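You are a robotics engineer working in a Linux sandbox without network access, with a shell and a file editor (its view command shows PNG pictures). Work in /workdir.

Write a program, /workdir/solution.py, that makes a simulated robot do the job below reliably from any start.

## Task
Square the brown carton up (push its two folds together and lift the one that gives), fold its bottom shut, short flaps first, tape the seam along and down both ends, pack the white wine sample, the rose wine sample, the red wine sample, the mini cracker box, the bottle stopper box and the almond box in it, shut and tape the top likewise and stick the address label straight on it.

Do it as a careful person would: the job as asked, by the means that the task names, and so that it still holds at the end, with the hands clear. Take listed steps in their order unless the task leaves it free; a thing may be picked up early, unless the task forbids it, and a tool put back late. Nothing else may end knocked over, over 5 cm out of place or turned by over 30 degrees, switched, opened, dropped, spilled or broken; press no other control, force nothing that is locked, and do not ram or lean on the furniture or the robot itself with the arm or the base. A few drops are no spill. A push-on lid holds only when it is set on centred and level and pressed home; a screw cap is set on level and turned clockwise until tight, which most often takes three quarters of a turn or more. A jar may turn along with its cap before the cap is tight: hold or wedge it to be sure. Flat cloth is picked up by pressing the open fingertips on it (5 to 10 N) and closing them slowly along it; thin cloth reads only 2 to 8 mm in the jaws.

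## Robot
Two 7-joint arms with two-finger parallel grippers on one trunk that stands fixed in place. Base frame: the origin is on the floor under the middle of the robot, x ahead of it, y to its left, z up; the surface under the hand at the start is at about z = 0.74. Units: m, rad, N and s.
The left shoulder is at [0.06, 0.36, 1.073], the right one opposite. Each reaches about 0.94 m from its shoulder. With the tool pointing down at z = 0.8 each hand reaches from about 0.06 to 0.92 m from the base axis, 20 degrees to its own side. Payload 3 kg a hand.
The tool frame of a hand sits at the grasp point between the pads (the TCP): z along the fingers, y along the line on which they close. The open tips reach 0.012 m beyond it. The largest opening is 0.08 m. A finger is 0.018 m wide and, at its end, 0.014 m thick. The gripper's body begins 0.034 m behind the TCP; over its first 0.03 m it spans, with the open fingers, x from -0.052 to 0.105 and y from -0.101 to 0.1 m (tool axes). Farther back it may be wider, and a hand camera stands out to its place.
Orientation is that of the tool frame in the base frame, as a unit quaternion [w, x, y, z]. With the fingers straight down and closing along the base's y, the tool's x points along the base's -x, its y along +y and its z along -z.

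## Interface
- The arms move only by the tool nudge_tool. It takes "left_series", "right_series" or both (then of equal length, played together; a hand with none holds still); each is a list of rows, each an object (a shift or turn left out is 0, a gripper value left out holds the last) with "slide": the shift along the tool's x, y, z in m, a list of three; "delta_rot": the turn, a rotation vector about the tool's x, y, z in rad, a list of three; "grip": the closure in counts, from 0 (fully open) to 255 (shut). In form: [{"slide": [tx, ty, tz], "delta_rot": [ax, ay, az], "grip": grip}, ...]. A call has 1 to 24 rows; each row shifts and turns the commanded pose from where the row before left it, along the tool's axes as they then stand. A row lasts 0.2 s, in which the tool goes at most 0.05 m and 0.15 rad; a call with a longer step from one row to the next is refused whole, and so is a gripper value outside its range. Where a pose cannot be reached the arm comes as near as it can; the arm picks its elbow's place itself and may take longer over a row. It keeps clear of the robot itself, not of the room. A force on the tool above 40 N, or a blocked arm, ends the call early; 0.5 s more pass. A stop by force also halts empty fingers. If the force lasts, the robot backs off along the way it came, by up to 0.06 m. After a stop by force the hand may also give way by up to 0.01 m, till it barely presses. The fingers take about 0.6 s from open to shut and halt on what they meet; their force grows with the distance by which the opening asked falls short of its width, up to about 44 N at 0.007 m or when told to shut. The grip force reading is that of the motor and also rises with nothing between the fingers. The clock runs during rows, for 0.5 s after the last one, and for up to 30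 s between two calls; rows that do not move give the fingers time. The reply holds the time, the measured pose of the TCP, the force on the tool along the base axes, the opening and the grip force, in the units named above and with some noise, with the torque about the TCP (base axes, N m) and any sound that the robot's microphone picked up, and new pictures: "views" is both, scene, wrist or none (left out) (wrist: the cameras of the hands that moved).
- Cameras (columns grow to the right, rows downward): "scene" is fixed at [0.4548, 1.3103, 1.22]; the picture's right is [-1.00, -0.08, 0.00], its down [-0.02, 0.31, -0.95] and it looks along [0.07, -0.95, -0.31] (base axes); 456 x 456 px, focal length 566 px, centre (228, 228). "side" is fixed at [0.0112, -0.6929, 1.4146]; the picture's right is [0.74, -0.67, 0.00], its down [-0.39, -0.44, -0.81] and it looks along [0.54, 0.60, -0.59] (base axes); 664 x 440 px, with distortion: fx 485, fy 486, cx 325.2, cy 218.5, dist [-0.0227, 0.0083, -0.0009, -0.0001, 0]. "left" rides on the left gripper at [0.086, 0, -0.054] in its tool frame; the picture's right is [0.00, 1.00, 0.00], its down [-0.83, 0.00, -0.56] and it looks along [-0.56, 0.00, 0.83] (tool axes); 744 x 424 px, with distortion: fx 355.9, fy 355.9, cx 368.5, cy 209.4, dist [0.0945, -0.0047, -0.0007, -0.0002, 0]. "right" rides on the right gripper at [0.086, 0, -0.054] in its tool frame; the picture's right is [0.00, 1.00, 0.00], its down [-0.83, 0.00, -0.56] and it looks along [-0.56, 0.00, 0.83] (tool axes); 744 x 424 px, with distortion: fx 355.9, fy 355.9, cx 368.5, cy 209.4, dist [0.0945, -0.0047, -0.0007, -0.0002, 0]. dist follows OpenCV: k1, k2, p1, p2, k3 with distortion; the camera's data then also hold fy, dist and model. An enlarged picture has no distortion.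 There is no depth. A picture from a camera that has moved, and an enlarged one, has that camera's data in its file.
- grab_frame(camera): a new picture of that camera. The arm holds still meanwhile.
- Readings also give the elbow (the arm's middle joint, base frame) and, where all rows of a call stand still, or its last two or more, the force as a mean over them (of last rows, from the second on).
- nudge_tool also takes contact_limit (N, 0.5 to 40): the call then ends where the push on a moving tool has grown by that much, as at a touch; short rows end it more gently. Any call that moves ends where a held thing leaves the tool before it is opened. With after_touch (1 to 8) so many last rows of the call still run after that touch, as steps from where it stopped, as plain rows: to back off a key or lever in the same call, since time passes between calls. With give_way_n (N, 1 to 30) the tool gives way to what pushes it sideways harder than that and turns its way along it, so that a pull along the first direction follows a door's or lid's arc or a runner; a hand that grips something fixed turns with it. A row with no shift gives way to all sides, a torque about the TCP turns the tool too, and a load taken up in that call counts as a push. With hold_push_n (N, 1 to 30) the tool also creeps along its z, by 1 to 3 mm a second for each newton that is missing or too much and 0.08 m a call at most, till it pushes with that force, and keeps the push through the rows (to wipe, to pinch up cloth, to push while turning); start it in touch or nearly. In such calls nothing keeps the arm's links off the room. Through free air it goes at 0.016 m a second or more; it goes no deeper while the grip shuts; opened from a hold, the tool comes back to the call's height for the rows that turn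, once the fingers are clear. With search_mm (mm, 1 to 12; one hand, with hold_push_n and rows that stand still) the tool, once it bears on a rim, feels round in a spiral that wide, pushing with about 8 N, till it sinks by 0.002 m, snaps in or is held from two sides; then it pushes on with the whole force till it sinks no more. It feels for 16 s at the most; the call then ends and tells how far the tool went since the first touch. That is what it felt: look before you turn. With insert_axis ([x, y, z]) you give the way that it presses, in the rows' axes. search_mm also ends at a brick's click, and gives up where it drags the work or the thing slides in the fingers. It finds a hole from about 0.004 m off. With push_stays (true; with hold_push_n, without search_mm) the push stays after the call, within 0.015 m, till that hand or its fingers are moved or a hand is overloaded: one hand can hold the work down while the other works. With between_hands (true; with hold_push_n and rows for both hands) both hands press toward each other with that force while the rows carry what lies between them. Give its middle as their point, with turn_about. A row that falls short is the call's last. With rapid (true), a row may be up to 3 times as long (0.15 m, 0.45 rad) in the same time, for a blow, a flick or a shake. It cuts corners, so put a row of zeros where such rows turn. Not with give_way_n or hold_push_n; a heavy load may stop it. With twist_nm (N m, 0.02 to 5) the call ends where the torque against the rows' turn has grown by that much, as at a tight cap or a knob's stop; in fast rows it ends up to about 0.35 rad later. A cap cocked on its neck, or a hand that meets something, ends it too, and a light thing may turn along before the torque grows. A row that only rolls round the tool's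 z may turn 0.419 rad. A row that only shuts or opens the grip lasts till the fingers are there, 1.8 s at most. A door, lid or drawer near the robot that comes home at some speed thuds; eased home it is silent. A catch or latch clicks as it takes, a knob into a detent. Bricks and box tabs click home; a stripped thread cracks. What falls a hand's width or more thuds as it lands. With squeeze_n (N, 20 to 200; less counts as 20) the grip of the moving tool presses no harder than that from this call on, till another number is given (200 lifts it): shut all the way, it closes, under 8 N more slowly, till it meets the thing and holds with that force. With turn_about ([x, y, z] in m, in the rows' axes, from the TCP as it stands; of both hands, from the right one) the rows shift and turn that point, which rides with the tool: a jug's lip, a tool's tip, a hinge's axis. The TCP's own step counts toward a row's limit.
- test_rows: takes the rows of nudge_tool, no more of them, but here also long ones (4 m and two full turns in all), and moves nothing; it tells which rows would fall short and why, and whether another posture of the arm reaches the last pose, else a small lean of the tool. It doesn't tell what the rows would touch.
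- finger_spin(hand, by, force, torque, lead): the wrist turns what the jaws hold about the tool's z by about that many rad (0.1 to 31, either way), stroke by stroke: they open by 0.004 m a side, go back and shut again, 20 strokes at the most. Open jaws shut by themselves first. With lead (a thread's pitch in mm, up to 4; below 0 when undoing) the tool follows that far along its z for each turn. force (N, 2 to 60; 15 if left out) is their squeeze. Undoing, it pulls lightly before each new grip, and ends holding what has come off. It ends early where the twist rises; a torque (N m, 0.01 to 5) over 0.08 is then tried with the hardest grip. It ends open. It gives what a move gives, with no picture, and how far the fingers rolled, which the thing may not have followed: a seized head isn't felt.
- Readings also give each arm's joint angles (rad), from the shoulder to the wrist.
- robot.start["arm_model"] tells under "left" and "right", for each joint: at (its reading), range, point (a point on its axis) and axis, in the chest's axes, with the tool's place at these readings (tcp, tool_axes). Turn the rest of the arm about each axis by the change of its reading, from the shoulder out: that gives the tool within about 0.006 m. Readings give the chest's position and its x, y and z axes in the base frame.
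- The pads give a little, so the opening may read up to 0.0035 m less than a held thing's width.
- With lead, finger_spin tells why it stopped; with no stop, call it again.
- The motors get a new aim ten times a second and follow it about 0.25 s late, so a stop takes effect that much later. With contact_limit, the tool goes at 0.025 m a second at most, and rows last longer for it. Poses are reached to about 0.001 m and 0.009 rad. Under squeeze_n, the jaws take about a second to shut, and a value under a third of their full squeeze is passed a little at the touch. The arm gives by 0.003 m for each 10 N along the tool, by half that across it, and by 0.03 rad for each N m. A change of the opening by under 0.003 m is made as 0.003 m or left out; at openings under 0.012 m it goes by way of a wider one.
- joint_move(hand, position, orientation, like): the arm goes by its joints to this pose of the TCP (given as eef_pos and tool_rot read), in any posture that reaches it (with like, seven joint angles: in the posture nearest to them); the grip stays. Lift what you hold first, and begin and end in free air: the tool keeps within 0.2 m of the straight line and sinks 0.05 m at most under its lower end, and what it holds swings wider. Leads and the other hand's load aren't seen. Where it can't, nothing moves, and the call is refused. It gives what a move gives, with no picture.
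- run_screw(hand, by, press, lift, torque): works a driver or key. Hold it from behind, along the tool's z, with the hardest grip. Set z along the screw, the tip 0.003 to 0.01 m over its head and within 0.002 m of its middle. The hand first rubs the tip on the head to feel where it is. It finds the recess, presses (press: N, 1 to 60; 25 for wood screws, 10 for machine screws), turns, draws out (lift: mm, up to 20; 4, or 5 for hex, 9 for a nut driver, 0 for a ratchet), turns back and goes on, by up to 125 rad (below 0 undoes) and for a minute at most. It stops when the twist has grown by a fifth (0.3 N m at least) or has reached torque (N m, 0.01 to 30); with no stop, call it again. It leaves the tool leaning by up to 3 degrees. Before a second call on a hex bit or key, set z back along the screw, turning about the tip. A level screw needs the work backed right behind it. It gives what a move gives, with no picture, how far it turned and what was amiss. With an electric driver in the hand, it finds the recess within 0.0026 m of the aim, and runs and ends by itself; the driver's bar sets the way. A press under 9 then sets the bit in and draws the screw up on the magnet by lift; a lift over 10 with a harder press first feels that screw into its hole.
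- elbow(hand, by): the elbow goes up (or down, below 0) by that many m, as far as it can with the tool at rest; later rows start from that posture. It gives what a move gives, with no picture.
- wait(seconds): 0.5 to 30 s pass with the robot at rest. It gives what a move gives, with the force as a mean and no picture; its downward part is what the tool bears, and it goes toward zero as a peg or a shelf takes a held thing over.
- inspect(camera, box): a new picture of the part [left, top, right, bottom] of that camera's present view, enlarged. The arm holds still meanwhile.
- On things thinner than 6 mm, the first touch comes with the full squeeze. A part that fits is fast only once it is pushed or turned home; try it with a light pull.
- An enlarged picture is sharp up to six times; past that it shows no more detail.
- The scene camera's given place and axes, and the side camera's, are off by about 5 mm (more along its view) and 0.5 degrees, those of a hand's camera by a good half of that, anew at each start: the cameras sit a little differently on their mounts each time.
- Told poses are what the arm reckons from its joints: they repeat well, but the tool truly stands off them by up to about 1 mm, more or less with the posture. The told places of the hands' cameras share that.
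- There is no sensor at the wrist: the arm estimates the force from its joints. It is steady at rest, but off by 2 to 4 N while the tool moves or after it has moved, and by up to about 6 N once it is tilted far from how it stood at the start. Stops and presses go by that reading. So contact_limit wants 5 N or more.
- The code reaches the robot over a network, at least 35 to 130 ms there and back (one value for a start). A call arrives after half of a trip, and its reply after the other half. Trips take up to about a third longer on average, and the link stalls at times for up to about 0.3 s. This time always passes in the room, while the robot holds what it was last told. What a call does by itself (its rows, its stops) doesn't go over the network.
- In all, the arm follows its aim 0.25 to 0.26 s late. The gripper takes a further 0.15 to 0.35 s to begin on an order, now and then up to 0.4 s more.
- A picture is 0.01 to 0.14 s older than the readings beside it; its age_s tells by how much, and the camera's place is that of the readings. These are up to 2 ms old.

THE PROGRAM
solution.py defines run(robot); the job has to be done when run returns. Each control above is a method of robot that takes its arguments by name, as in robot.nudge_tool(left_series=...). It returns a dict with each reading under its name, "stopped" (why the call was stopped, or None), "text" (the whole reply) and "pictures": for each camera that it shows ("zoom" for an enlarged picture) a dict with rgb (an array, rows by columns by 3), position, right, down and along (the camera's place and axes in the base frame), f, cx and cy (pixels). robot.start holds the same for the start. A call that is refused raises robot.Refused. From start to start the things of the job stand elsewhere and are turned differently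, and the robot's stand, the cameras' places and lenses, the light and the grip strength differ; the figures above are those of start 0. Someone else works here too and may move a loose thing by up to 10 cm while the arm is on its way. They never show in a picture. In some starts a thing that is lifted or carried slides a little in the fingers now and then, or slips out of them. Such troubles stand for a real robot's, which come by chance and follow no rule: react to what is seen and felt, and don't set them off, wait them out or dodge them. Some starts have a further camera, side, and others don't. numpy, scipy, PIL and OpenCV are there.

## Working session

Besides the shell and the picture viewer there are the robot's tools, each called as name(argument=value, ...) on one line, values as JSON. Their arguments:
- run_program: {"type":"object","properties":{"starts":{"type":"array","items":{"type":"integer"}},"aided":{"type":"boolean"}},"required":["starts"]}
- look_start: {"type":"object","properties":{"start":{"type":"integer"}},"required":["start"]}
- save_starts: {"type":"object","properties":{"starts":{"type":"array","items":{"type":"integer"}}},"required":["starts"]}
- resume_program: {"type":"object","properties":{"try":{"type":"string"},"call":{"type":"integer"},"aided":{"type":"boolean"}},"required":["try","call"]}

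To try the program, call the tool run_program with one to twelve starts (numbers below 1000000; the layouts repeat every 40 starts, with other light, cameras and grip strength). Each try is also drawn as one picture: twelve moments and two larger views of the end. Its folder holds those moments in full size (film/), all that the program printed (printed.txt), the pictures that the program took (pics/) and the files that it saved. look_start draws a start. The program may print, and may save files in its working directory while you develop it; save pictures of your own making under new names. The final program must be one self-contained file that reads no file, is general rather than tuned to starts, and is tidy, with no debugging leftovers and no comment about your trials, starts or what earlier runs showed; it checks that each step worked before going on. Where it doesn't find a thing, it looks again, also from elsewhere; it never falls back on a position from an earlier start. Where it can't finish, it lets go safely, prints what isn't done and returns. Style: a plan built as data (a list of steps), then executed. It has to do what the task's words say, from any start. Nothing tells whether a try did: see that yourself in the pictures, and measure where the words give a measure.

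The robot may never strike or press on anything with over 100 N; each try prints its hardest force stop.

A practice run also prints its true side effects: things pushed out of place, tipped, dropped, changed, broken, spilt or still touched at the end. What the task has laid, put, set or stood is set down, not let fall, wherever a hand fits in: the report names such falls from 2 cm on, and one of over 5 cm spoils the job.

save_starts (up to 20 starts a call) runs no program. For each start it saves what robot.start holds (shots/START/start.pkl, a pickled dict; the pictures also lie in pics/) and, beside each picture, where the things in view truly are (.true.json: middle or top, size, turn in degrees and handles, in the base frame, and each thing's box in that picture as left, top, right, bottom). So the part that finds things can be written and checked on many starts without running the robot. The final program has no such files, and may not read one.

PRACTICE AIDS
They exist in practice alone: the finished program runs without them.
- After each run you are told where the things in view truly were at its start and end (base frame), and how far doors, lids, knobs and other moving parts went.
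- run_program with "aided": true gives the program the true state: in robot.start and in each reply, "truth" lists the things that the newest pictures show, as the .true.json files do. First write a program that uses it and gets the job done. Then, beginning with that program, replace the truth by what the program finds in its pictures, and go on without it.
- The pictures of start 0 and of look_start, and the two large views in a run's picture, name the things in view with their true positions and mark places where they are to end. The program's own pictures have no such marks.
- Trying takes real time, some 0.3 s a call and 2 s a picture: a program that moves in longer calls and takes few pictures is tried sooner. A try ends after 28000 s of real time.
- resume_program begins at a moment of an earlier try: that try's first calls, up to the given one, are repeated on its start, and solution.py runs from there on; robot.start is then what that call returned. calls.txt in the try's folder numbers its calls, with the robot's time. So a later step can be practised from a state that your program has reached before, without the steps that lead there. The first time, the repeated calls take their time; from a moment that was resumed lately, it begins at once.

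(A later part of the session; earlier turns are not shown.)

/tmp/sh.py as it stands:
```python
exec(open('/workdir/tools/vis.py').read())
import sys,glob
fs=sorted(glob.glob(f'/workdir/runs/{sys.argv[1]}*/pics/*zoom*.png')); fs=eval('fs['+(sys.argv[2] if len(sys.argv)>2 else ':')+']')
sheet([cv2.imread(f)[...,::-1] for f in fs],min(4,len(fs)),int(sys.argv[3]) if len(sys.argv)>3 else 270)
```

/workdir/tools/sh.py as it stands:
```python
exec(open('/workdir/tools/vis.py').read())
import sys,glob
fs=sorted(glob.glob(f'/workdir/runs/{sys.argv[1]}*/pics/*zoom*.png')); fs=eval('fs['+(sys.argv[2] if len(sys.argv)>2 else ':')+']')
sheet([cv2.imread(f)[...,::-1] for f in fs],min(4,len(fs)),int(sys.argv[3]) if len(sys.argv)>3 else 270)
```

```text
truly, at the start (base frame, m): brown carton middle [0.595, 0.039, 0.742], turned -55.0 degrees; white wine sample middle [0.492, 0.26, 0.758], turned -90.0 degrees; brown carton inside top [0.558, 0.013, 0.828], turned -55.0 degrees; rose wine sample middle [0.635, 0.429, 0.758], turned 115.0 degrees; red wine sample middle [0.823, 0.133, 0.758], turned 133.0 degrees; mini cracker box middle [0.46, 0.408, 0.757], turned -49.0 degrees; bottle stopper box middle [0.803, 0.298, 0.756], turned -101.0 degrees; almond box middle [0.631, 0.265, 0.755], turned 24.0 degrees; address label middle [0.767, -0.508, 0.815], turned -99.0 degrees; brown carton back bottom flap middle [0.616, -0.154, 0.752], turned to 0.0 degrees (shut 90.0, open 0.0); brown carton right bottom flap middle [0.639, -0.181, 0.745], turned to -0.0 degrees (shut 90.0, open 0.0); brown carton back wall middle [0.693, -0.1, 0.752], turned to 178.0 degrees (shut 90.0, open 0.0); brown carton front bottom flap middle [0.518, -0.015, 0.742], turned to 0.0 degrees (shut 90.0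, open 0.0); brown carton left bottom flap middle [0.501, 0.016, 0.749], turned to 0.0 degrees (shut 90.0, open 0.0); red tape gun middle [0.694, -0.324, 0.769], turned -5.0 degrees; brown carton left wall middle [0.575, 0.067, 0.749], turned to 2.0 degrees (shut 90.0, open 0.0)
truly, at the end (base frame, m): brown carton middle [0.548, 0.248, 0.792], turned 0.0 degrees; white wine sample middle [0.643, 0.142, 0.765], turned 91.0 degrees; brown carton inside top [0.548, 0.161, 0.748], turned 0.0 degrees; rose wine sample middle [0.45, 0.14, 0.765], turned 90.0 degrees; red wine sample middle [0.607, 0.141, 0.765], turned 91.0 degrees; mini cracker box middle [0.489, 0.141, 0.764], turned -90.0 degrees; bottle stopper box middle [0.548, 0.144, 0.759], turned 91.0 degrees; almond box middle [0.547, 0.143, 0.79], turned -90.0 degrees; address label middle [0.557, 0.118, 0.845], turned -90.0 degrees; brown carton front top flap middle [0.548, 0.205, 0.843], turned to 90.2 degrees (shut 90.0, open 0.0); brown carton left top flap middle [0.469, 0.161, 0.839], turned to 89.9 degrees (shut 90.0, open 0.0)
truly, parts that move: brown carton back bottom flap turns from 90 (shut) to 0 (open) degrees: 0 at the start, -2.8 to 90.3 on the way, 90 at the end; brown carton right bottom flap turns from 90 (shut) to 0 (open) degrees: -0 at the start, -0.1 to 120.9 on the way, 89.7 at the end; brown carton back wall turns from 90 (shut) to 0 (open) degrees: 178 at the start, 45 to 178 on the way, 90.1 at the end; brown carton front bottom flap turns from 90 (shut) to 0 (open) degrees: 0 at the start, -1.5 to 90.3 on the way, 90 at the end; brown carton left bottom flap turns from 90 (shut) to 0 (open) degrees: 0 at the start, 0 to 120.1 on the way, 89.7 at the end; brown carton left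 wall turns from 90 (shut) to 0 (open) degrees: 2 at the start, 2 to 112.9 on the way, 89.9 at the end; brown carton left top flap turns from 90 (shut) to 0 (open) degrees: 0 at the start, -1.4 to 118.9 on the way, 89.9 at the end; brown carton right wall turns from 90 (shut) to 0 (open) degrees: 2 at the start, 2 to 135 on the way, 89.9 at the end

start 87: the program ran to its end; ended at 1113 s after 555 calls; force stops 0; side effects: none; picture: runs/102_start87/film.png
truly, at the start (base frame, m): brown carton middle [0.593, 0.025, 0.742], turned -100.0 degrees; white wine sample middle [0.623, 0.329, 0.758], turned -35.0 degrees; brown carton inside top [0.549, 0.032, 0.828], turned -100.0 degrees; rose wine sample middle [0.821, -0.024, 0.758], turned 86.0 degrees; red wine sample middle [0.719, 0.226, 0.758], turned 1.0 degrees; mini cracker box middle [0.539, 0.413, 0.757], turned 88.0 degrees; bottle stopper box middle [0.423, 0.128, 0.756], turned 70.0 degrees; almond box middle [0.734, 0.352, 0.755], turned 167.0 degrees; address label middle [0.539, -0.576, 0.815], turned -90.0 degrees; brown carton back bottom flap middle [0.471, -0.126, 0.752], turned to 0.0 degrees (shut 90.0, open 0.0); brown carton back wall middle [0.563, -0.143, 0.752], turned to 178.0 degrees (shut 90.0, open 0.0); brown carton right bottom flap middle [0.468, -0.161, 0.745], turned to -0.0 degrees (shut 90.0, open 0.0); brown carton right wall middle [0.557, -0.177, 0.745], turned to 2.0 degrees (shut 90.0, open 0.0); brown carton back top flap middle [0.655, -0.159, 0.752], turned to 0.0 degrees (shut 90.0, open 0.0); brown carton front bottom flap middle [0.501, 0.041, 0.742], turned to 0.0 degrees (shut 90.0, open 0.0); brown carton right top flap middle [0.645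, -0.193, 0.745], turned to -0.0 degrees (shut 90.0, open 0.0)
truly, at the end (base frame, m): brown carton middle [0.548, 0.254, 0.792], turned 0.0 degrees; white wine sample middle [0.645, 0.148, 0.765], turned 90.0 degrees; brown carton inside top [0.548, 0.167, 0.748], turned 0.0 degrees; rose wine sample middle [0.451, 0.147, 0.765], turned 90.0 degrees; red wine sample middle [0.609, 0.149, 0.765], turned -90.0 degrees; mini cracker box middle [0.49, 0.147, 0.764], turned -90.0 degrees; bottle stopper box middle [0.553, 0.146, 0.759], turned 90.0 degrees; almond box middle [0.55, 0.148, 0.79], turned -90.0 degrees; address label middle [0.556, 0.126, 0.845], turned -88.0 degrees; brown carton front top flap middle [0.548, 0.211, 0.843], turned to 90.2 degrees (shut 90.0, open 0.0); label feeder middle [0.565, -0.576, 0.777], turned -90.0 degrees; red tape gun middle [0.572, -0.405, 0.769], turned -3.0 degrees; brown carton left top flap middle [0.469, 0.167, 0.839], turned to 89.9 degrees (shut 90.0, open 0.0)
truly, parts that move: brown carton back bottom flap turns from 90 (shut) to 0 (open) degrees: 0 at the start, -2.7 to 90.3 on the way, 90 at the end; brown carton back wall turns from 90 (shut) to 0 (open) degrees: 178 at the start, 45 to 178 on the way, 90.2 at the end; brown carton right bottom flap turns from 90 (shut) to 0 (open) degrees: -0 at the start, -0 to 120.7 on the way, 89.7 at the end; brown carton right wall turns from 90 (shut) to 0 (open) degrees: 2 at the start, 2 to 135 on the way, 89.8 at the end; brown carton back top flap turns from 90 (shut) to 0 (open) degrees: 0 at the start, 0 to 90.3 on the way, 90.1 at the end; brown carton front bottom flap turns from 90 (shut) to 0 (open) degrees: 0 at the start, -1.5 to 90.3 on the way, 90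 at the end; brown carton right top flap turns from 90 (shut) to 0 (open) degrees: -0 at the start, -0 to 121.9 on the way, 89.9 at the end; brown carton left wall turns from 90 (shut) to 0 (open) degrees: 2 at the start, 2 to 113.9 on the way, 89.8 at the end

start 88: the program ran to its end; ended at 1422 s after 693 calls; force stops 0; side effects: none; picture: runs/102_start88/film.png
truly, at the start (base frame, m): brown carton middle [0.523, 0.191, 0.742], turned -55.0 degrees; white wine sample middle [0.365, 0.31, 0.758], turned 90.0 degrees; brown carton inside top [0.487, 0.165, 0.828], turned -55.0 degrees; rose wine sample middle [0.336, 0.483, 0.758], turned 66.0 degrees; red wine sample middle [0.486, 0.579, 0.758], turned -79.0 degrees; mini cracker box middle [0.472, 0.442, 0.757], turned 86.0 degrees; bottle stopper box middle [0.749, 0.255, 0.756], turned -120.0 degrees; almond box middle [0.67, 0.506, 0.755], turned -95.0 degrees; address label middle [0.537, -0.383, 0.815], turned -62.0 degrees; brown carton back bottom flap middle [0.544, -0.003, 0.752], turned to 0.0 degrees (shut 90.0, open 0.0); brown carton right bottom flap middle [0.567, -0.029, 0.745], turned to -0.0 degrees (shut 90.0, open 0.0); brown carton front bottom flap middle [0.446, 0.137, 0.742], turned to 0.0 degrees (shut 90.0, open 0.0); brown carton back wall middle [0.621, 0.051, 0.752], turned to 178.0 degrees (shut 90.0, open 0.0); brown carton left bottom flap middle [0.429, 0.168, 0.749], turned to 0.0 degrees (shut 90.0, open 0.0); brown carton left wall middle [0.503, 0.219, 0.749], turned to 2.0 degrees (shut 90.0, open 0.0); brown carton left top flap middle [0.577, 0.271, 0.749], turned to 0.0 degrees (shut 90.0, open 0.0)
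truly, at the end (base frame, m): brown carton middle [0.527, 0.255, 0.792], turned -1.0 degrees; white wine sample middle [0.623, 0.145, 0.765], turned -90.0 degrees; brown carton inside top [0.525, 0.168, 0.748], turned -1.0 degrees; rose wine sample middle [0.426, 0.15, 0.765], turned -91.0 degrees; red wine sample middle [0.587, 0.149, 0.765], turned 90.0 degrees; mini cracker box middle [0.466, 0.151, 0.764], turned 89.0 degrees; almond box middle [0.526, 0.15, 0.79], turned 89.0 degrees; address label middle [0.533, 0.125, 0.845], turned -89.0 degrees; label feeder middle [0.56, -0.37, 0.777], turned -62.0 degrees; brown carton front top flap middle [0.526, 0.212, 0.843], turned to 90.2 degrees (shut 90.0, open 0.0); brown carton left top flap middle [0.447, 0.17, 0.839], turned to 89.9 degrees (shut 90.0, open 0.0)
truly, parts that move: brown carton back bottom flap turns from 90 (shut) to 0 (open) degrees: 0 at the start, -2.7 to 90.3 on the way, 90 at the end; brown carton right bottom flap turns from 90 (shut) to 0 (open) degrees: -0 at the start, -0.1 to 120.6 on the way, 89.7 at the end; brown carton front bottom flap turns from 90 (shut) to 0 (open) degrees: 0 at the start, -1.4 to 90.3 on the way, 90 at the end; brown carton back wall turns from 90 (shut) to 0 (open) degrees: 178 at the start, 45 to 178 on the way, 90.1 at the end; brown carton left bottom flap turns from 90 (shut) to 0 (open) degrees: 0 at the start, 0 to 121 on the way, 89.7 at the end; brown carton left wall turns from 90 (shut) to 0 (open) degrees: 2 at the start, 2 to 113.4 on the way, 89.9 at the end; brown carton left top flap turns from 90 (shut) to 0 (open) degrees: 0 at the start, -1.5 to 120.4 on the way, 89.9 at the end; brown carton back top flap turns from 90 (shut) to 0 (open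) degrees: 0 at the start, 0 to 90.3 on the way, 90.2 at the end
tape the bottom: the tape has a gap
tape the top: the tape has a gap

start 94: the program ran to its end; ended at 1159 s after 596 calls; force stops 0; side effects: none; picture: runs/102_start94/film.png
truly, at the start (base frame, m): brown carton middle [0.612, 0.277, 0.742], turned 4.0 degrees; white wine sample middle [0.696, 0.67, 0.758], turned -122.0 degrees; brown carton inside top [0.615, 0.233, 0.828], turned 4.0 degrees; rose wine sample middle [0.512, 0.684, 0.758], turned 1.0 degrees; red wine sample middle [0.778, 0.524, 0.758], turned 143.0 degrees; mini cracker box middle [0.621, 0.503, 0.757], turned -152.0 degrees; bottle stopper box middle [0.572, 0.609, 0.756], turned 177.0 degrees; almond box middle [0.472, 0.48, 0.755], turned -46.0 degrees; address label middle [0.723, -0.249, 0.815], turned -77.0 degrees; brown carton left bottom flap middle [0.583, 0.185, 0.749], turned to 0.0 degrees (shut 90.0, open 0.0); brown carton front bottom flap middle [0.618, 0.183, 0.742], turned to 0.0 degrees (shut 90.0, open 0.0); brown carton left top flap middle [0.57, 0.364, 0.749], turned to 0.0 degrees (shut 90.0, open 0.0); brown carton left wall middle [0.577, 0.275, 0.749], turned to 2.0 degrees (shut 90.0, open 0.0); brown carton front top flap middle [0.605, 0.371, 0.742], turned to 0.0 degrees (shut 90.0, open 0.0); red tape gun middle [0.719, -0.028, 0.769], turned -7.0 degrees; brown carton back bottom flap middle [0.788, 0.196, 0.752], turned to 0.0 degrees (shut 90.0, open 0.0)
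truly, at the end (base frame, m): brown carton middle [0.595, 0.275, 0.792], turned -5.0 degrees; white wine sample middle [0.68, 0.162, 0.765], turned 85.0 degrees; rose wine sample middle [0.485, 0.178, 0.765], turned -95.0 degrees; red wine sample middle [0.644, 0.165, 0.765], turned 85.0 degrees; mini cracker box middle [0.525, 0.175, 0.764], turned 85.0 degrees; bottle stopper box middle [0.587, 0.169, 0.759], turned 85.0 degrees; almond box middle [0.584, 0.17, 0.79], turned -95.0 degrees; address label middle [0.59, 0.144, 0.845], turned -95.0 degrees; brown carton left top flap middle [0.509, 0.195, 0.839], turned to 89.9 degrees (shut 90.0, open 0.0); brown carton front top flap middle [0.591, 0.232, 0.843], turned to 90.1 degrees (shut 90.0, open 0.0); brown carton left wall middle [0.466, 0.199, 0.792], turned to 89.9 degrees (shut 90.0, open 0.0)
truly, parts that move: brown carton left bottom flap turns from 90 (shut) to 0 (open) degrees: 0 at the start, 0 to 121.6 on the way, 89.7 at the end; brown carton front bottom flap turns from 90 (shut) to 0 (open) degrees: 0 at the start, -1.4 to 90.3 on the way, 90 at the end; brown carton left top flap turns from 90 (shut) to 0 (open) degrees: 0 at the start, -1.5 to 120.6 on the way, 89.9 at the end; brown carton left wall turns from 90 (shut) to 0 (open) degrees: 2 at the start, 2 to 112.6 on the way, 89.9 at the end; brown carton front top flap turns from 90 (shut) to 0 (open) degrees: 0 at the start, -1.5 to 90.2 on the way, 90.1 at the end; brown carton back bottom flap turns from 90 (shut) to 0 (open) degrees: 0 at the start, -2.7 to 90.3 on the way, 90 at the end; brown carton back top flap turns from 90 (shut) to 0 (open) degrees: 0 at the start, 0 to 90.3 on the way, 90.1 at the end; brown carton right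 top flap turns from 90 (shut) to 0 (open) degrees: -0 at the start, -0 to 119.5 on the way, 89.9 at the end
tape the bottom: stopped in row 7 (right hand): the held thing left the tool; the commanded pose is now the measured one
tape the bottom: stopped in row 16 (right hand): the held thing left the tool; the commanded pose is now the measured one

start 95: the program ran to its end; ended at 1071 s after 561 calls; force stops 0; side effects: none; picture: runs/102_start95/film.png
truly, at the start (base frame, m): brown carton middle [0.613, 0.117, 0.742], turned -82.0 degrees; white wine sample middle [0.49, 0.296, 0.758], turned 11.0 degrees; brown carton inside top [0.569, 0.111, 0.828], turned -82.0 degrees; rose wine sample middle [0.807, 0.249, 0.758], turned 35.0 degrees; red wine sample middle [0.683, 0.446, 0.758], turned -13.0 degrees; mini cracker box middle [0.595, 0.316, 0.757], turned -96.0 degrees; bottle stopper box middle [0.794, 0.415, 0.756], turned -1.0 degrees; almond box middle [0.461, 0.364, 0.755], turned -24.0 degrees; address label middle [0.727, -0.417, 0.815], turned -82.0 degrees; brown carton back bottom flap middle [0.545, -0.065, 0.752], turned to 0.0 degrees (shut 90.0, open 0.0); brown carton left bottom flap middle [0.519, 0.139, 0.749], turned to 0.0 degrees (shut 90.0, open 0.0); brown carton right bottom flap middle [0.554, -0.099, 0.745], turned to -0.0 degrees (shut 90.0, open 0.0); brown carton left wall middle [0.608, 0.152, 0.749], turned to 2.0 degrees (shut 90.0, open 0.0); brown carton front bottom flap middle [0.52, 0.103, 0.742], turned to 0.0 degrees (shut 90.0, open 0.0); brown carton back wall middle [0.638, -0.051, 0.752], turned to 178.0 degrees (shut 90.0, open 0.0); brown carton right wall middle [0.643, -0.086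, 0.745], turned to 2.0 degrees (shut 90.0, open 0.0)
truly, at the end (base frame, m): brown carton middle [0.57, 0.226, 0.792], turned 0.0 degrees; white wine sample middle [0.668, 0.119, 0.765], turned -90.0 degrees; brown carton inside top [0.57, 0.14, 0.748], turned 0.0 degrees; rose wine sample middle [0.472, 0.12, 0.765], turned -90.0 degrees; red wine sample middle [0.632, 0.122, 0.765], turned -90.0 degrees; mini cracker box middle [0.511, 0.121, 0.764], turned 90.0 degrees; bottle stopper box middle [0.573, 0.118, 0.759], turned -90.0 degrees; almond box middle [0.571, 0.121, 0.79], turned -90.0 degrees; address label middle [0.577, 0.096, 0.845], turned -89.0 degrees; brown carton front top flap middle [0.57, 0.183, 0.843], turned to 90.2 degrees (shut 90.0, open 0.0); brown carton left top flap middle [0.491, 0.14, 0.839], turned to 89.9 degrees (shut 90.0, open 0.0)
truly, parts that move: brown carton back bottom flap turns from 90 (shut) to 0 (open) degrees: 0 at the start, -2.8 to 90.3 on the way, 90 at the end; brown carton left bottom flap turns from 90 (shut) to 0 (open) degrees: 0 at the start, 0 to 119.9 on the way, 89.7 at the end; brown carton right bottom flap turns from 90 (shut) to 0 (open) degrees: -0 at the start, -0 to 119.1 on the way, 89.7 at the end; brown carton left wall turns from 90 (shut) to 0 (open) degrees: 2 at the start, 2 to 113 on the way, 89.6 at the end; brown carton front bottom flap turns from 90 (shut) to 0 (open) degrees: 0 at the start, -1.5 to 90.3 on the way, 90 at the end; brown carton back wall turns from 90 (shut) to 0 (open) degrees: 178 at the start, 45 to 178 on the way, 90.4 at the end; brown carton right wall turns from 90 (shut) to 0 (open) degrees: 2 at the start, 2 to 135 on the way, 89.6 at the end; brown carton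 left top flap turns from 90 (shut) to 0 (open) degrees: 0 at the start, -1.5 to 118.8 on the way, 89.9 at the end

start 97: the program ran to its end; ended at 1040 s after 529 calls; force stops 0; side effects: none; picture: runs/102_start97/film.png
truly, at the start (base frame, m): brown carton middle [0.586, 0.125, 0.742], turned -85.0 degrees; white wine sample middle [0.475, 0.311, 0.758], turned 8.0 degrees; brown carton inside top [0.541, 0.121, 0.828], turned -85.0 degrees; rose wine sample middle [0.778, 0.334, 0.758], turned 144.0 degrees; red wine sample middle [0.786, 0.188, 0.758], turned 31.0 degrees; mini cracker box middle [0.574, 0.312, 0.757], turned 73.0 degrees; bottle stopper box middle [0.674, 0.443, 0.756], turned 146.0 degrees; almond box middle [0.558, 0.47, 0.755], turned 27.0 degrees; address label middle [0.666, -0.416, 0.815], turned -85.0 degrees; brown carton back bottom flap middle [0.506, -0.053, 0.752], turned to 0.0 degrees (shut 90.0, open 0.0); brown carton right bottom flap middle [0.513, -0.087, 0.745], turned to -0.0 degrees (shut 90.0, open 0.0); brown carton back wall middle [0.6, -0.045, 0.752], turned to 178.0 degrees (shut 90.0, open 0.0); brown carton right wall middle [0.603, -0.08, 0.745], turned to 2.0 degrees (shut 90.0, open 0.0); brown carton front bottom flap middle [0.492, 0.117, 0.742], turned to 0.0 degrees (shut 90.0, open 0.0); brown carton back top flap middle [0.693, -0.037, 0.752], turned to 0.0 degrees (shut 90.0, open 0.0); brown carton right top flap middle [0.693, -0.072, 0.745], turned to -0.0 degrees (shut 90.0, open 0.0)
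truly, at the end (base frame, m): brown carton middle [0.561, 0.251, 0.792], turned -2.0 degrees; white wine sample middle [0.655, 0.141, 0.765], turned -92.0 degrees; brown carton inside top [0.558, 0.164, 0.748], turned -2.0 degrees; rose wine sample middle [0.458, 0.147, 0.765], turned 88.0 degrees; red wine sample middle [0.619, 0.143, 0.765], turned 88.0 degrees; mini cracker box middle [0.497, 0.146, 0.764], turned -92.0 degrees; bottle stopper box middle [0.559, 0.144, 0.759], turned 88.0 degrees; almond box middle [0.558, 0.144, 0.79], turned -92.0 degrees; address label middle [0.565, 0.12, 0.845], turned -91.0 degrees; brown carton front top flap middle [0.56, 0.208, 0.843], turned to 90.2 degrees (shut 90.0, open 0.0); brown carton left top flap middle [0.48, 0.167, 0.839], turned to 89.9 degrees (shut 90.0, open 0.0)
truly, parts that move: brown carton back bottom flap turns from 90 (shut) to 0 (open) degrees: 0 at the start, -2.9 to 90.3 on the way, 90 at the end; brown carton right bottom flap turns from 90 (shut) to 0 (open) degrees: -0 at the start, -0 to 119.7 on the way, 89.7 at the end; brown carton back wall turns from 90 (shut) to 0 (open) degrees: 178 at the start, 45 to 178 on the way, 90.2 at the end; brown carton right wall turns from 90 (shut) to 0 (open) degrees: 2 at the start, 2 to 135 on the way, 89.8 at the end; brown carton front bottom flap turns from 90 (shut) to 0 (open) degrees: 0 at the start, -1.4 to 90.3 on the way, 90 at the end; brown carton back top flap turns from 90 (shut) to 0 (open) degrees: 0 at the start, 0 to 90.3 on the way, 90.2 at the end; brown carton right top flap turns from 90 (shut) to 0 (open) degrees: -0 at the start, -0 to 118.6 on the way, 89.9 at the end; brown carton left wall turns from 90 (shut) to 0 (open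) degrees: 2 at the start, 2 to 114 on the way, 89.8 at the end

start 99: the program ran to its end; ended at 1263 s after 646 calls; force stops 1, the hardest at 40 N; side effects: none; picture: runs/102_start99/film.png
truly, at the start (base frame, m): brown carton middle [0.577, 0.131, 0.742], turned -87.0 degrees; white wine sample middle [0.433, 0.336, 0.758], turned -139.0 degrees; brown carton inside top [0.533, 0.129, 0.828], turned -87.0 degrees; rose wine sample middle [0.567, 0.331, 0.758], turned 28.0 degrees; red wine sample middle [0.656, 0.547, 0.758], turned -166.0 degrees; mini cracker box middle [0.462, 0.537, 0.757], turned 100.0 degrees; bottle stopper box middle [0.725, 0.36, 0.756], turned -32.0 degrees; almond box middle [0.767, 0.228, 0.755], turned -41.0 degrees; address label middle [0.606, -0.435, 0.815], turned -114.0 degrees; brown carton back wall middle [0.586, -0.039, 0.752], turned to 178.0 degrees (shut 90.0, open 0.0); brown carton back top flap middle [0.68, -0.034, 0.752], turned to 0.0 degrees (shut 90.0, open 0.0); brown carton back bottom flap middle [0.492, -0.044, 0.752], turned to 0.0 degrees (shut 90.0, open 0.0); brown carton front top flap middle [0.671, 0.136, 0.742], turned to 0.0 degrees (shut 90.0, open 0.0); brown carton left wall middle [0.575, 0.166, 0.749], turned to 2.0 degrees (shut 90.0, open 0.0); brown carton front bottom flap middle [0.484, 0.126, 0.742], turned to 0.0 degrees (shut 90.0, open 0.0); brown carton left top flap middle [0.665, 0.171, 0.749], turned to 0.0 degrees (shut 90.0, open 0.0)
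truly, at the end (base frame, m): brown carton middle [0.527, 0.269, 0.792], turned 0.0 degrees; white wine sample middle [0.625, 0.163, 0.765], turned 90.0 degrees; brown carton inside top [0.527, 0.182, 0.748], turned 0.0 degrees; rose wine sample middle [0.429, 0.163, 0.765], turned -90.0 degrees; red wine sample middle [0.589, 0.164, 0.765], turned 90.0 degrees; mini cracker box middle [0.468, 0.163, 0.764], turned -90.0 degrees; bottle stopper box middle [0.529, 0.164, 0.759], turned -90.0 degrees; almond box middle [0.528, 0.164, 0.79], turned -90.0 degrees; address label middle [0.533, 0.14, 0.845], turned -89.0 degrees; brown carton front top flap middle [0.527, 0.226, 0.843], turned to 90.2 degrees (shut 90.0, open 0.0); brown carton left top flap middle [0.448, 0.182, 0.839], turned to 89.9 degrees (shut 90.0, open 0.0); label feeder middle [0.63, -0.446, 0.777], turned -114.0 degrees; brown carton left wall middle [0.405, 0.182, 0.792], turned to 89.9 degrees (shut 90.0, open 0.0); brown carton right top flap middle [0.606, 0.182, 0.839], turned to 89.9 degrees (shut 90.0, open 0.0)
truly, parts that move: brown carton back wall turns from 90 (shut) to 0 (open) degrees: 178 at the start, 45 to 178 on the way, 90.1 at the end; brown carton back top flap turns from 90 (shut) to 0 (open) degrees: 0 at the start, 0 to 90.3 on the way, 90.2 at the end; brown carton back bottom flap turns from 90 (shut) to 0 (open) degrees: 0 at the start, -2.9 to 90.1 on the way, 90 at the end; brown carton front top flap turns from 90 (shut) to 0 (open) degrees: 0 at the start, -1.6 to 90.3 on the way, 90.2 at the end; brown carton left wall turns from 90 (shut) to 0 (open) degrees: 2 at the start, 2 to 112.8 on the way, 89.9 at the end; brown carton front bottom flap turns from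 90 (shut) to 0 (open) degrees: 0 at the start, -1.5 to 90.3 on the way, 90 at the end; brown carton left top flap turns from 90 (shut) to 0 (open) degrees: 0 at the start, -1.4 to 119.9 on the way, 89.9 at the end; brown carton left bottom flap turns from 90 (shut) to 0 (open) degrees: 0 at the start, -0.5 to 119.7 on the way, 89.7 at the end
make room: stopped in row 8 (left hand): the held thing left the tool; the commanded pose is now the measured one
square the carton up: stopped in row 9 (right hand): the force on the tool passed its limit at 40 N (the readings are from after the stop); the commanded pose is now the measured one
pack the white wine sample: stopped in row 6 (left hand): the held thing left the tool; the commanded pose is now the measured one

start 100: the program ran to its end; ended at 1254 s after 629 calls; force stops 0; side effects: none; picture: runs/102_start100/film.png
truly, at the start (base frame, m): brown carton middle [0.623, -0.07, 0.742], turned -134.0 degrees; white wine sample middle [0.67, 0.315, 0.758], turned 143.0 degrees; brown carton inside top [0.591, -0.039, 0.828], turned -134.0 degrees; rose wine sample middle [0.554, 0.299, 0.758], turned -108.0 degrees; red wine sample middle [0.888, 0.208, 0.758], turned 13.0 degrees; mini cracker box middle [0.763, 0.156, 0.757], turned -61.0 degrees; bottle stopper box middle [0.592, 0.165, 0.756], turned -28.0 degrees; almond box middle [0.779, 0.278, 0.755], turned 15.0 degrees; address label middle [0.513, -0.606, 0.815], turned -90.0 degrees; brown carton back top flap middle [0.573, -0.258, 0.752], turned to 0.0 degrees (shut 90.0, open 0.0); brown carton back wall middle [0.505, -0.192, 0.752], turned to 178.0 degrees (shut 90.0, open 0.0); brown carton right top flap middle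 [0.545, -0.28, 0.745], turned to -0.0 degrees (shut 90.0, open 0.0); brown carton right wall middle [0.48, -0.218, 0.745], turned to 2.0 degrees (shut 90.0, open 0.0); red tape gun middle [0.628, -0.376, 0.769], turned -1.0 degrees; brown carton back bottom flap middle [0.437, -0.127, 0.752], turned to 0.0 degrees (shut 90.0, open 0.0); brown carton right bottom flap middle [0.416, -0.155, 0.745], turned to -0.0 degrees (shut 90.0, open 0.0)
truly, at the end (base frame, m): brown carton middle [0.596, 0.207, 0.792], turned -5.0 degrees; white wine sample middle [0.684, 0.092, 0.765], turned 85.0 degrees; brown carton inside top [0.588, 0.121, 0.748], turned -5.0 degrees; rose wine sample middle [0.489, 0.109, 0.765], turned -96.0 degrees; mini cracker box middle [0.528, 0.105, 0.764], turned -96.0 degrees; bottle stopper box middle [0.59, 0.101, 0.759], turned -94.0 degrees; almond box middle [0.587, 0.098, 0.79], turned -95.0 degrees; address label middle [0.591, 0.079, 0.845], turned -94.0 degrees; label feeder middle [0.539, -0.606, 0.777], turned -90.0 degrees; red tape gun middle [0.63, -0.377, 0.769], turned -2.0 degrees
truly, parts that move: brown carton back top flap turns from 90 (shut) to 0 (open) degrees: 0 at the start, 0 to 90.3 on the way, 90.2 at the end; brown carton back wall turns from 90 (shut) to 0 (open) degrees: 178 at the start, 45 to 178 on the way, 90.1 at the end; brown carton right top flap turns from 90 (shut) to 0 (open) degrees: -0 at the start, -0.3 to 120.1 on the way, 89.9 at the end; brown carton right wall turns from 90 (shut) to 0 (open) degrees: 2 at the start, 2 to 135 on the way, 89.9 at the end; brown carton back bottom flap turns from 90 (shut) to 0 (open) degrees: 0 at the start, -2.9 to 90.3 on the way, 90 at the end; brown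 carton right bottom flap turns from 90 (shut) to 0 (open) degrees: -0 at the start, -0 to 119.4 on the way, 89.7 at the end; brown carton front top flap turns from 90 (shut) to 0 (open) degrees: 0 at the start, -1.2 to 90.3 on the way, 90.2 at the end; brown carton left bottom flap turns from 90 (shut) to 0 (open) degrees: 0 at the start, 0 to 121.2 on the way, 89.7 at the end
tape the bottom: stopped in row 24 (right hand): the held thing left the tool; the commanded pose is now the measured one

start 102: the program ran to its end; ended at 1118 s after 550 calls; force stops 0; side effects: none; picture: runs/102_start102/film.png
truly, at the start (base frame, m): brown carton middle [0.464, 0.164, 0.742], turned -72.0 degrees; white wine sample middle [0.445, 0.414, 0.758], turned -19.0 degrees; brown carton inside top [0.422, 0.15, 0.828], turned -72.0 degrees; rose wine sample middle [0.68, 0.177, 0.758], turned -76.0 degrees; red wine sample middle [0.693, 0.539, 0.758], turned -42.0 degrees; mini cracker box middle [0.46, 0.502, 0.757], turned 16.0 degrees; bottle stopper box middle [0.571, 0.591, 0.756], turned -99.0 degrees; almond box middle [0.565, 0.39, 0.755], turned 150.0 degrees; address label middle [0.66, -0.342, 0.815], turned -79.0 degrees; brown carton back top flap middle [0.606, 0.031, 0.752], turned to 0.0 degrees (shut 90.0, open 0.0); brown carton back wall middle [0.516, 0.002, 0.752], turned to 178.0 degrees (shut 90.0, open 0.0); red tape gun middle [0.632, -0.164, 0.769], turned 18.0 degrees; brown carton front top flap middle [0.553, 0.193, 0.742], turned to 0.0 degrees (shut 90.0, open 0.0); brown carton left top flap middle [0.539, 0.225, 0.749], turned to 0.0 degrees (shut 90.0, open 0.0); brown carton back bottom flap middle [0.427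, -0.027, 0.752], turned to 0.0 degrees (shut 90.0, open 0.0); carton leaflet middle [0.916, 0.147, 0.873], turned -93.0 degrees
truly, at the end (base frame, m): brown carton middle [0.515, 0.274, 0.792], turned -1.0 degrees; white wine sample middle [0.612, 0.166, 0.765], turned -91.0 degrees; brown carton inside top [0.514, 0.187, 0.748], turned -1.0 degrees; red wine sample middle [0.576, 0.167, 0.765], turned -91.0 degrees; mini cracker box middle [0.457, 0.168, 0.764], turned -91.0 degrees; bottle stopper box middle [0.518, 0.168, 0.759], turned 89.0 degrees; almond box middle [0.516, 0.168, 0.79], turned 90.0 degrees; address label middle [0.518, 0.146, 0.845], turned -89.0 degrees; brown carton front top flap middle [0.515, 0.231, 0.843], turned to 90.2 degrees (shut 90.0, open 0.0); brown carton left top flap middle [0.436, 0.188, 0.839], turned to 89.9 degrees (shut 90.0, open 0.0); brown carton left wall middle [0.393, 0.189, 0.792], turned to 89.7 degrees (shut 90.0, open 0.0); brown carton right top flap middle [0.593, 0.186, 0.839], turned to 89.9 degrees (shut 90.0, open 0.0); brown carton back top flap middle [0.514, 0.144, 0.843], turned to 90.2 degrees (shut 90.0, open 0.0)
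truly, parts that move: brown carton back top flap turns from 90 (shut) to 0 (open) degrees: 0 at the start, -0.2 to 90.3 on the way, 90.2 at the end; brown carton back wall turns from 90 (shut) to 0 (open) degrees: 178 at the start, 45 to 178 on the way, 90.3 at the end; brown carton front top flap turns from 90 (shut) to 0 (open) degrees: 0 at the start, -1.6 to 90.3 on the way, 90.2 at the end; brown carton left top flap turns from 90 (shut) to 0 (open) degrees: 0 at the start, -1.5 to 119.8 on the way, 89.9 at the end; brown carton back bottom flap turns from 90 (shut) to 0 (open) degrees: 0 at the start, -2.8 to 90.3 on the way, 90 at the end; brown carton left wall turns from 90 (shut) to 0 (open) degrees: 2 at the start, 2 to 135 on the way, 89.7 at the end; brown carton left bottom flap turns from 90 (shut) to 0 (open) degrees: 0 at the start, 0 to 119.2 on the way, 89.7 at the end; brown carton right top flap turns from 90 (shut) to 0 (open) degrees: -0 at the start, -0 to 120.6 on the way, 89.9 at the end
pack the rose wine sample: stopped in row 7 (left hand): the held thing left the tool; the commanded pose is now the measured one
```

```bash
cd /workdir; sh tools/sum.sh 102 | sed -E 's/IN whi.*alm [-0-9,]+ y-?[0-9]+ t[0-9]+//; s/NOTE flaps [0-9. ]+//g; s/NOTE //g' | cut -c1-330; grep -E "^ +tape " runs/102_start88/log.txt; python3 tools/sh.py 102 : 200
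```

```text
=== 100 
  !368 (right hand): the held thing left the tool @tape_seam,fetch_gun,carry drag L4 felt -1.2 L3 wall 5 w0.0 snap Tok/ok##... Tok/ok##...  L5 felt -0.8 L5 wall 6 w0.0 snap Tok/ok##### Tok/ok##### LABEL [ 2. -42. 2.] yaw 1.2 tilt 0 DONE
=== 102 L4 felt -0.0 L4 wall 5 w0.0 snap Tok/ok##... Tok/ok#.... 
  !541 (left hand): the held thing left the tool @pack,put_in,carry  L5 felt -1.5 L4 wall 5 w0.0 snap h-4.8 Tok/ok##### Tok/ok##### LABEL [ 1. -43. 2.] yaw 1.2 tilt 0 DONE
=== 80 L5 felt -0.0 L4 wall 6 w0.8 snap Tok/ok#.... Tok/ok#.... 
  !592 (left hand): the held thing left the tool @pack,put_in,carry  h-68.0 h-68.0 
  !979 the tape gun has slid in the hand @tape_seam L3 felt -0.3 L5 wall 7 w0.9 snap Tok/ok##### Tok/ok##### LABEL [ 2. -44. 2.] yaw 1.4 tilt 0 DONE
=== 81 L5 felt -0.4 L4 wall 6 w1.0 snap Tok/ok##... Tok/ok##... 
  !557 (left hand): the held thing left the tool @pack,put_in,carry  L4 felt -0.1 L5 wall 8 w1.0 snap Tok/ok##### Tok/ok##### LABEL [ 1. -43. 2.] yaw 2.2 tilt 0 DONE
=== 83 h-83.0 h-84.0 
  !317 (right hand): the held thing left the tool @tape_seam,put_at,carry L2 felt 1.5 L5 wall 5 w0.0 snap Tok/#######........ Tok/ok#....  L3 felt 0.7 L6 wall 7 w0.0 snap Tok/ok##### Tok/ok#.### LABEL [ 3. -42. 2.] yaw 1.0 tilt 0 DONE
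=== 84 L4 felt -0.9 L2 wall 4 w0.5 snap Tok/ok##... Tok/ok#....  L5 felt -1.1 L4 wall 5 w0.5 snap Tok/ok##### Tok/ok##### LABEL [ 5. -45. 2.] yaw -0.4 tilt 0 DONE
=== 87 L3 felt 0.4 L4 wall 7 w0.9 snap Tok/#######........ Tok/ok#....  L3 felt 0.4 L5 wall 8 w0.9 snap Tok/ok##### Tok/ok##### LABEL [ 2. -42. 2.] yaw 1.2 tilt 0 DONE
=== 88 L12 L12 L10 L8 felt -2.1 L3 wall 9 w1.0 snap Tok/###............ Tok/ok##... 
  !422 the tape has a gap @tape_seam Tok/###............ Tok/ok##... L4 felt -0.6 L4 wall 9 w1.0 snap Tok/ok#.... Tok/ok##...  L4 felt -1.3 L4 snap wall 9 w1.0 snap Tok/###.....####### Tok/ok##### 
  !1179 the tape has a gap @tape_seam Tok/###.....####### Tok/ok##### L11 L11 L8 felt -2.1 L4 snap wall 10 w1.0 snap Tok/#######.####### Tok/ok##### LABEL [ 2. -43. 2.] yaw 1.4 tilt 0 DONE
=== 94 
  !325 (right hand): the held thing left the tool @tape_seam,fetch_gun,carry L4 felt -1.0 L3 wall 5 w0.3 snap 
  !475 (right hand): the held thing left the tool @tape_seam,put_at,carry Tok/ok#.... Tok/ok##...  L5 felt -0.7 L4 wall 6 w0.3 snap Tok/ok##### Tok/ok##### LABEL [ 1. -45. 2.] yaw 0.2 tilt 0 DONE
=== 95 L4 felt -0.5 L3 wall 3 w0.0 snap Tok/ok##... Tok/ok#....  L4 felt -0.4 L5 wall 6 w0.0 snap Tok/ok##### Tok/ok##### LABEL [ 4. -43. 2.] yaw 0.6 tilt 0 DONE
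=== 97 L4 felt -1.4 L3 wall 3 w0.0 snap Tok/ok##... Tok/ok##...  L4 felt -1.3 L3 wall 4 w0.0 snap Tok/ok##### Tok/ok##### LABEL [ 2. -45. 2.] yaw 0.1 tilt 0 DONE
=== 99 
  !79 (left hand): the held thing left the tool @make_room,clear_items,put_at,carry 
  !209 (right hand): the force on the tool passed its limit at 40 N  @square_up,squeeze_folds h-4.8 L14 L13 L11 L3 felt -6.7 L4 wall 6 w0.0 snap Tok/ok#.... Tok/ok##... 
  !633 (left hand): the held thing left the tool @pack,put_in,carry  L4 felt -0.5 L5 wall 6 w0.0 snap Tok/ok##### Tok/ok##### LABEL [ 1. -44. 2.] yaw 1.3 tilt 0 DONE
    tape gun right -1 0 0 0 0.014
    tape 1 [38 33 34 33 34 39 40 47 45 44 46 28] [26 27 25  1  1  0  0  1  2  1  2  1  0  1  1]
    tape -1 [49 46 47 50 69 68 62 48 48 45 42 48] [33 28 29 25 26 25 26 25 22 22 24  9  1  0  2]
    tape 1 [36 32 32 31 34 36 43 47 47 46 46 27] [28 25 14  2  1  2  1  1  2  1  0  0  1  1  2]
    tape -1 [44 44 43 47 64 63 57 45 45 42 39 45] [28 26 26 25 24 24 25 24 27 23 23 13  1  1  1]
    tape gun right -1 0 0 0 0.014
    tape 1 [41 33 31 30 33 37 42 44 47 44 45 27] [25 25 24 26 26 25 25 28 27 28 26  2  1  1  1]
    tape -1 [45 47 48 50 69 68 65 46 44 45 44 47] [31 30 27 28 26 26 25 22 22 22 21 15  1  1  1]
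    tape gun right -1 0 0 0 0.014
    tape 1 [43 39 36 35 34 36 38 42 47 47 50 44] [24 22 21  1  0  2  1  4 25 23 25 25 24 20 22]
    tape -1 [52 50 47 52 67 66 63 45 45 44 43 47] [21 21 20 21 19 20 21 21 19 20 18 20 20 17 17]
    tape 1 [42 40 37 37 34 33 38 42 46 47 52 44] [22 22 20  1  1  1  1  5 24 26 23 21 21 22 20]
    tape -1 [50 50 47 50 67 64 58 46 45 44 43 49] [23 21 20 22 25 20 17 20 22 19 18 17 19 18 17]
    tape gun right -1 0 0 0 0.014
    tape 1 [43 38 37 35 33 35 39 39 47 45 50 42] [22 20 20 19 18 18 16  2 21 22 21 21 21 22 19]
    tape -1 [50 49 48 51 67 67 59 47 45 44 43 48] [22 22 20 21 20 19 21 20 20 20 19 19 20 17 16]
```

View /workdir/view/a.png

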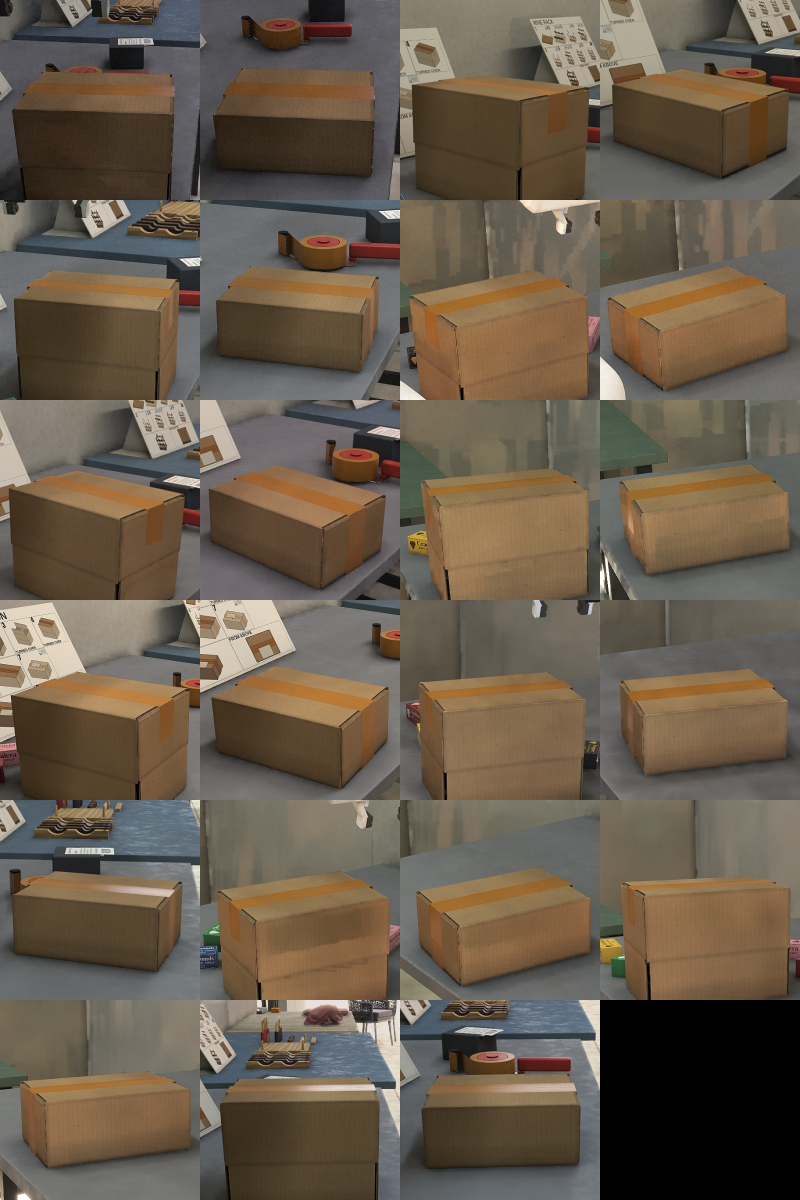

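```bash
cd /workdir && grep -n "def tape" -A26 src/f_eyes.py | cut -d- -f2-; grep -n "def gun_seat" -A24 src/f_eyes.py | cut -d- -f2-; grep -n -E "ROLLER|CORNER|GRIP\b|IN_HAND" src/d_things.py
```

```text
277:    def tape(self):
        """Whether tape lies all along the seam and down both ends."""
        box, far = self.places["carton"], far_hand(self.places["carton"])
        across = (-0.055, -0.047, 0.047, 0.055, -0.01, -0.007, 0.007, 0.01)

        def contrast(view, along, up):
            """How much the hue on both sides of the seam differs from that of the card farther out."""
            hues = view.colours(box.outer(grid(along, across, up)).reshape(len(across), -1, 3))[0][..., 1:]
            return np.linalg.norm([hues[4:6].mean(0), hues[6:].mean(0)] - np.median(hues[:4], 0), axis=2).min(0)

        tops, ends = [], []
        for hand, end in ((far, 1), (OTHER[far], -1)):
            outward = unit(end * box.along + 0.4 * SIDE[hand] * box.across)
            self.rig.swing(hand, (box.at(0.14 * end, 0.09 * SIDE[hand], 0.1), leaning(outward, 10, outward)))
            view = self.view(hand)
            self.rig.swing(hand, watch_pose(hand, box))
            tops.append(contrast(view, np.linspace(-0.11, 0.11, 23), 0.003))
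            ends.append(contrast(view, end * CORNER, np.linspace(-0.012, -0.024, 4)))
            log('    tape', end, np.round(tops[-1][::2] * 100).astype(int), np.round(100 * contrast(view, end * CORNER, 0.003 - np.arange(0.01, 0.08, 0.005))).astype(int))  # dev
        return np.concatenate([np.max(tops, 0), *ends]).min() > 0.07

    def stuck_label(self):
        """The label's place on top of the box, or None."""
        box, label = self.places["carton"], SHAPES["label"][0]
        shape = replace(label, faces=label.faces * (1, 1, 0) + (UPRIGHT + 0.003 - TABLE) * UP)
        place = self.find(self.watch(box, *HANDS), "label", [shape], box.middle, ["carton"])
        return place if place and covered(place.middle, box, 0) else None
252:    def gun_seat(self):
        """How far the gun has slid in the right hand (along the tool's x), and how it is tipped between the pads."""
        (p, rotation), view = self.rig.pose(RIGHT), self.view(RIGHT)

        def held(points, values=np.zeros(5)):
            turned = (points - GRIP) @ IN_HAND @ (turn(UP, values[4]) @ turn(ACROSS, values[3])).T
            return (turned + values[:3]) @ rotation.T + p

        def beginning(paint, mark, shifts, tipped):
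            """How far from a mark on the gun, toward its roller, a paint begins."""
            points = mark + grid(shifts, np.linspace(-0.004, 0.004, 5), 0)
            colours, _ = view.colours(held(points, vec(0, 0, 0, tipped, 0)).reshape(5, -1, 3))
            return shifts[np.argmin(np.cumsum(likeness(colours, paint).mean(0) - 0.5))]

        view.clear[:] = 1
        butt = beginning(RED, vec(-0.152, -0.018, 0.017), np.arange(0.04, 0.12, 0.001), 0)
        if butt > 0.045:
            log('    handle %.1f [0 0 0 0 far]' % (-1000 * butt), true_seat(p, rotation))  # dev
            return -butt, 0
        guess = Guess(RED, partial(held, block_faces(*HANDLE)), np.zeros(5), vec(0.02, 0.003, 0.001, 10, 2))
        fit([view], [guess], (0.005, 0.002, 0.001))
        slid = -beginning(AMBER, PLATE_EDGE, np.arange(-0.008, 0.018, 0.00025), guess.values[3])
        log('    handle %.1f' % (slid * 1000), np.round(guess.values * [1000, 1000, 1000, 1, 1], 1), '%.2f' % guess.match, true_seat(p, rotation))  # dev
        return slid, guess.values[3]

86:    bends = [ROLLER + ROLLER_RADIUS * heading(angle) for angle in (-130, -50, 30)] + [SPOOL + 0.0535 * heading(30)]
99:CORNER = LENGTH / 2 + 0.002
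101:GRIP, HANDLE_END, PLATE_EDGE = vec(-0.036, -0.018, 0.043), vec(-0.135, -0.018, 0.027), vec(-0.036, 0.008, 0.002)
102:SPOOL, ROLLER, ROLLER_RADIUS = vec(0.036, 0.009, 0.029), vec(0.141, -0.0505, 0.029), 0.012
105:IN_HAND = np.diag([-1.0, 1.0, -1.0])
122:                 range(0, 360, 5), 0.7, GRIP, 0.022, vec(0.02, 0, 0.056))
```

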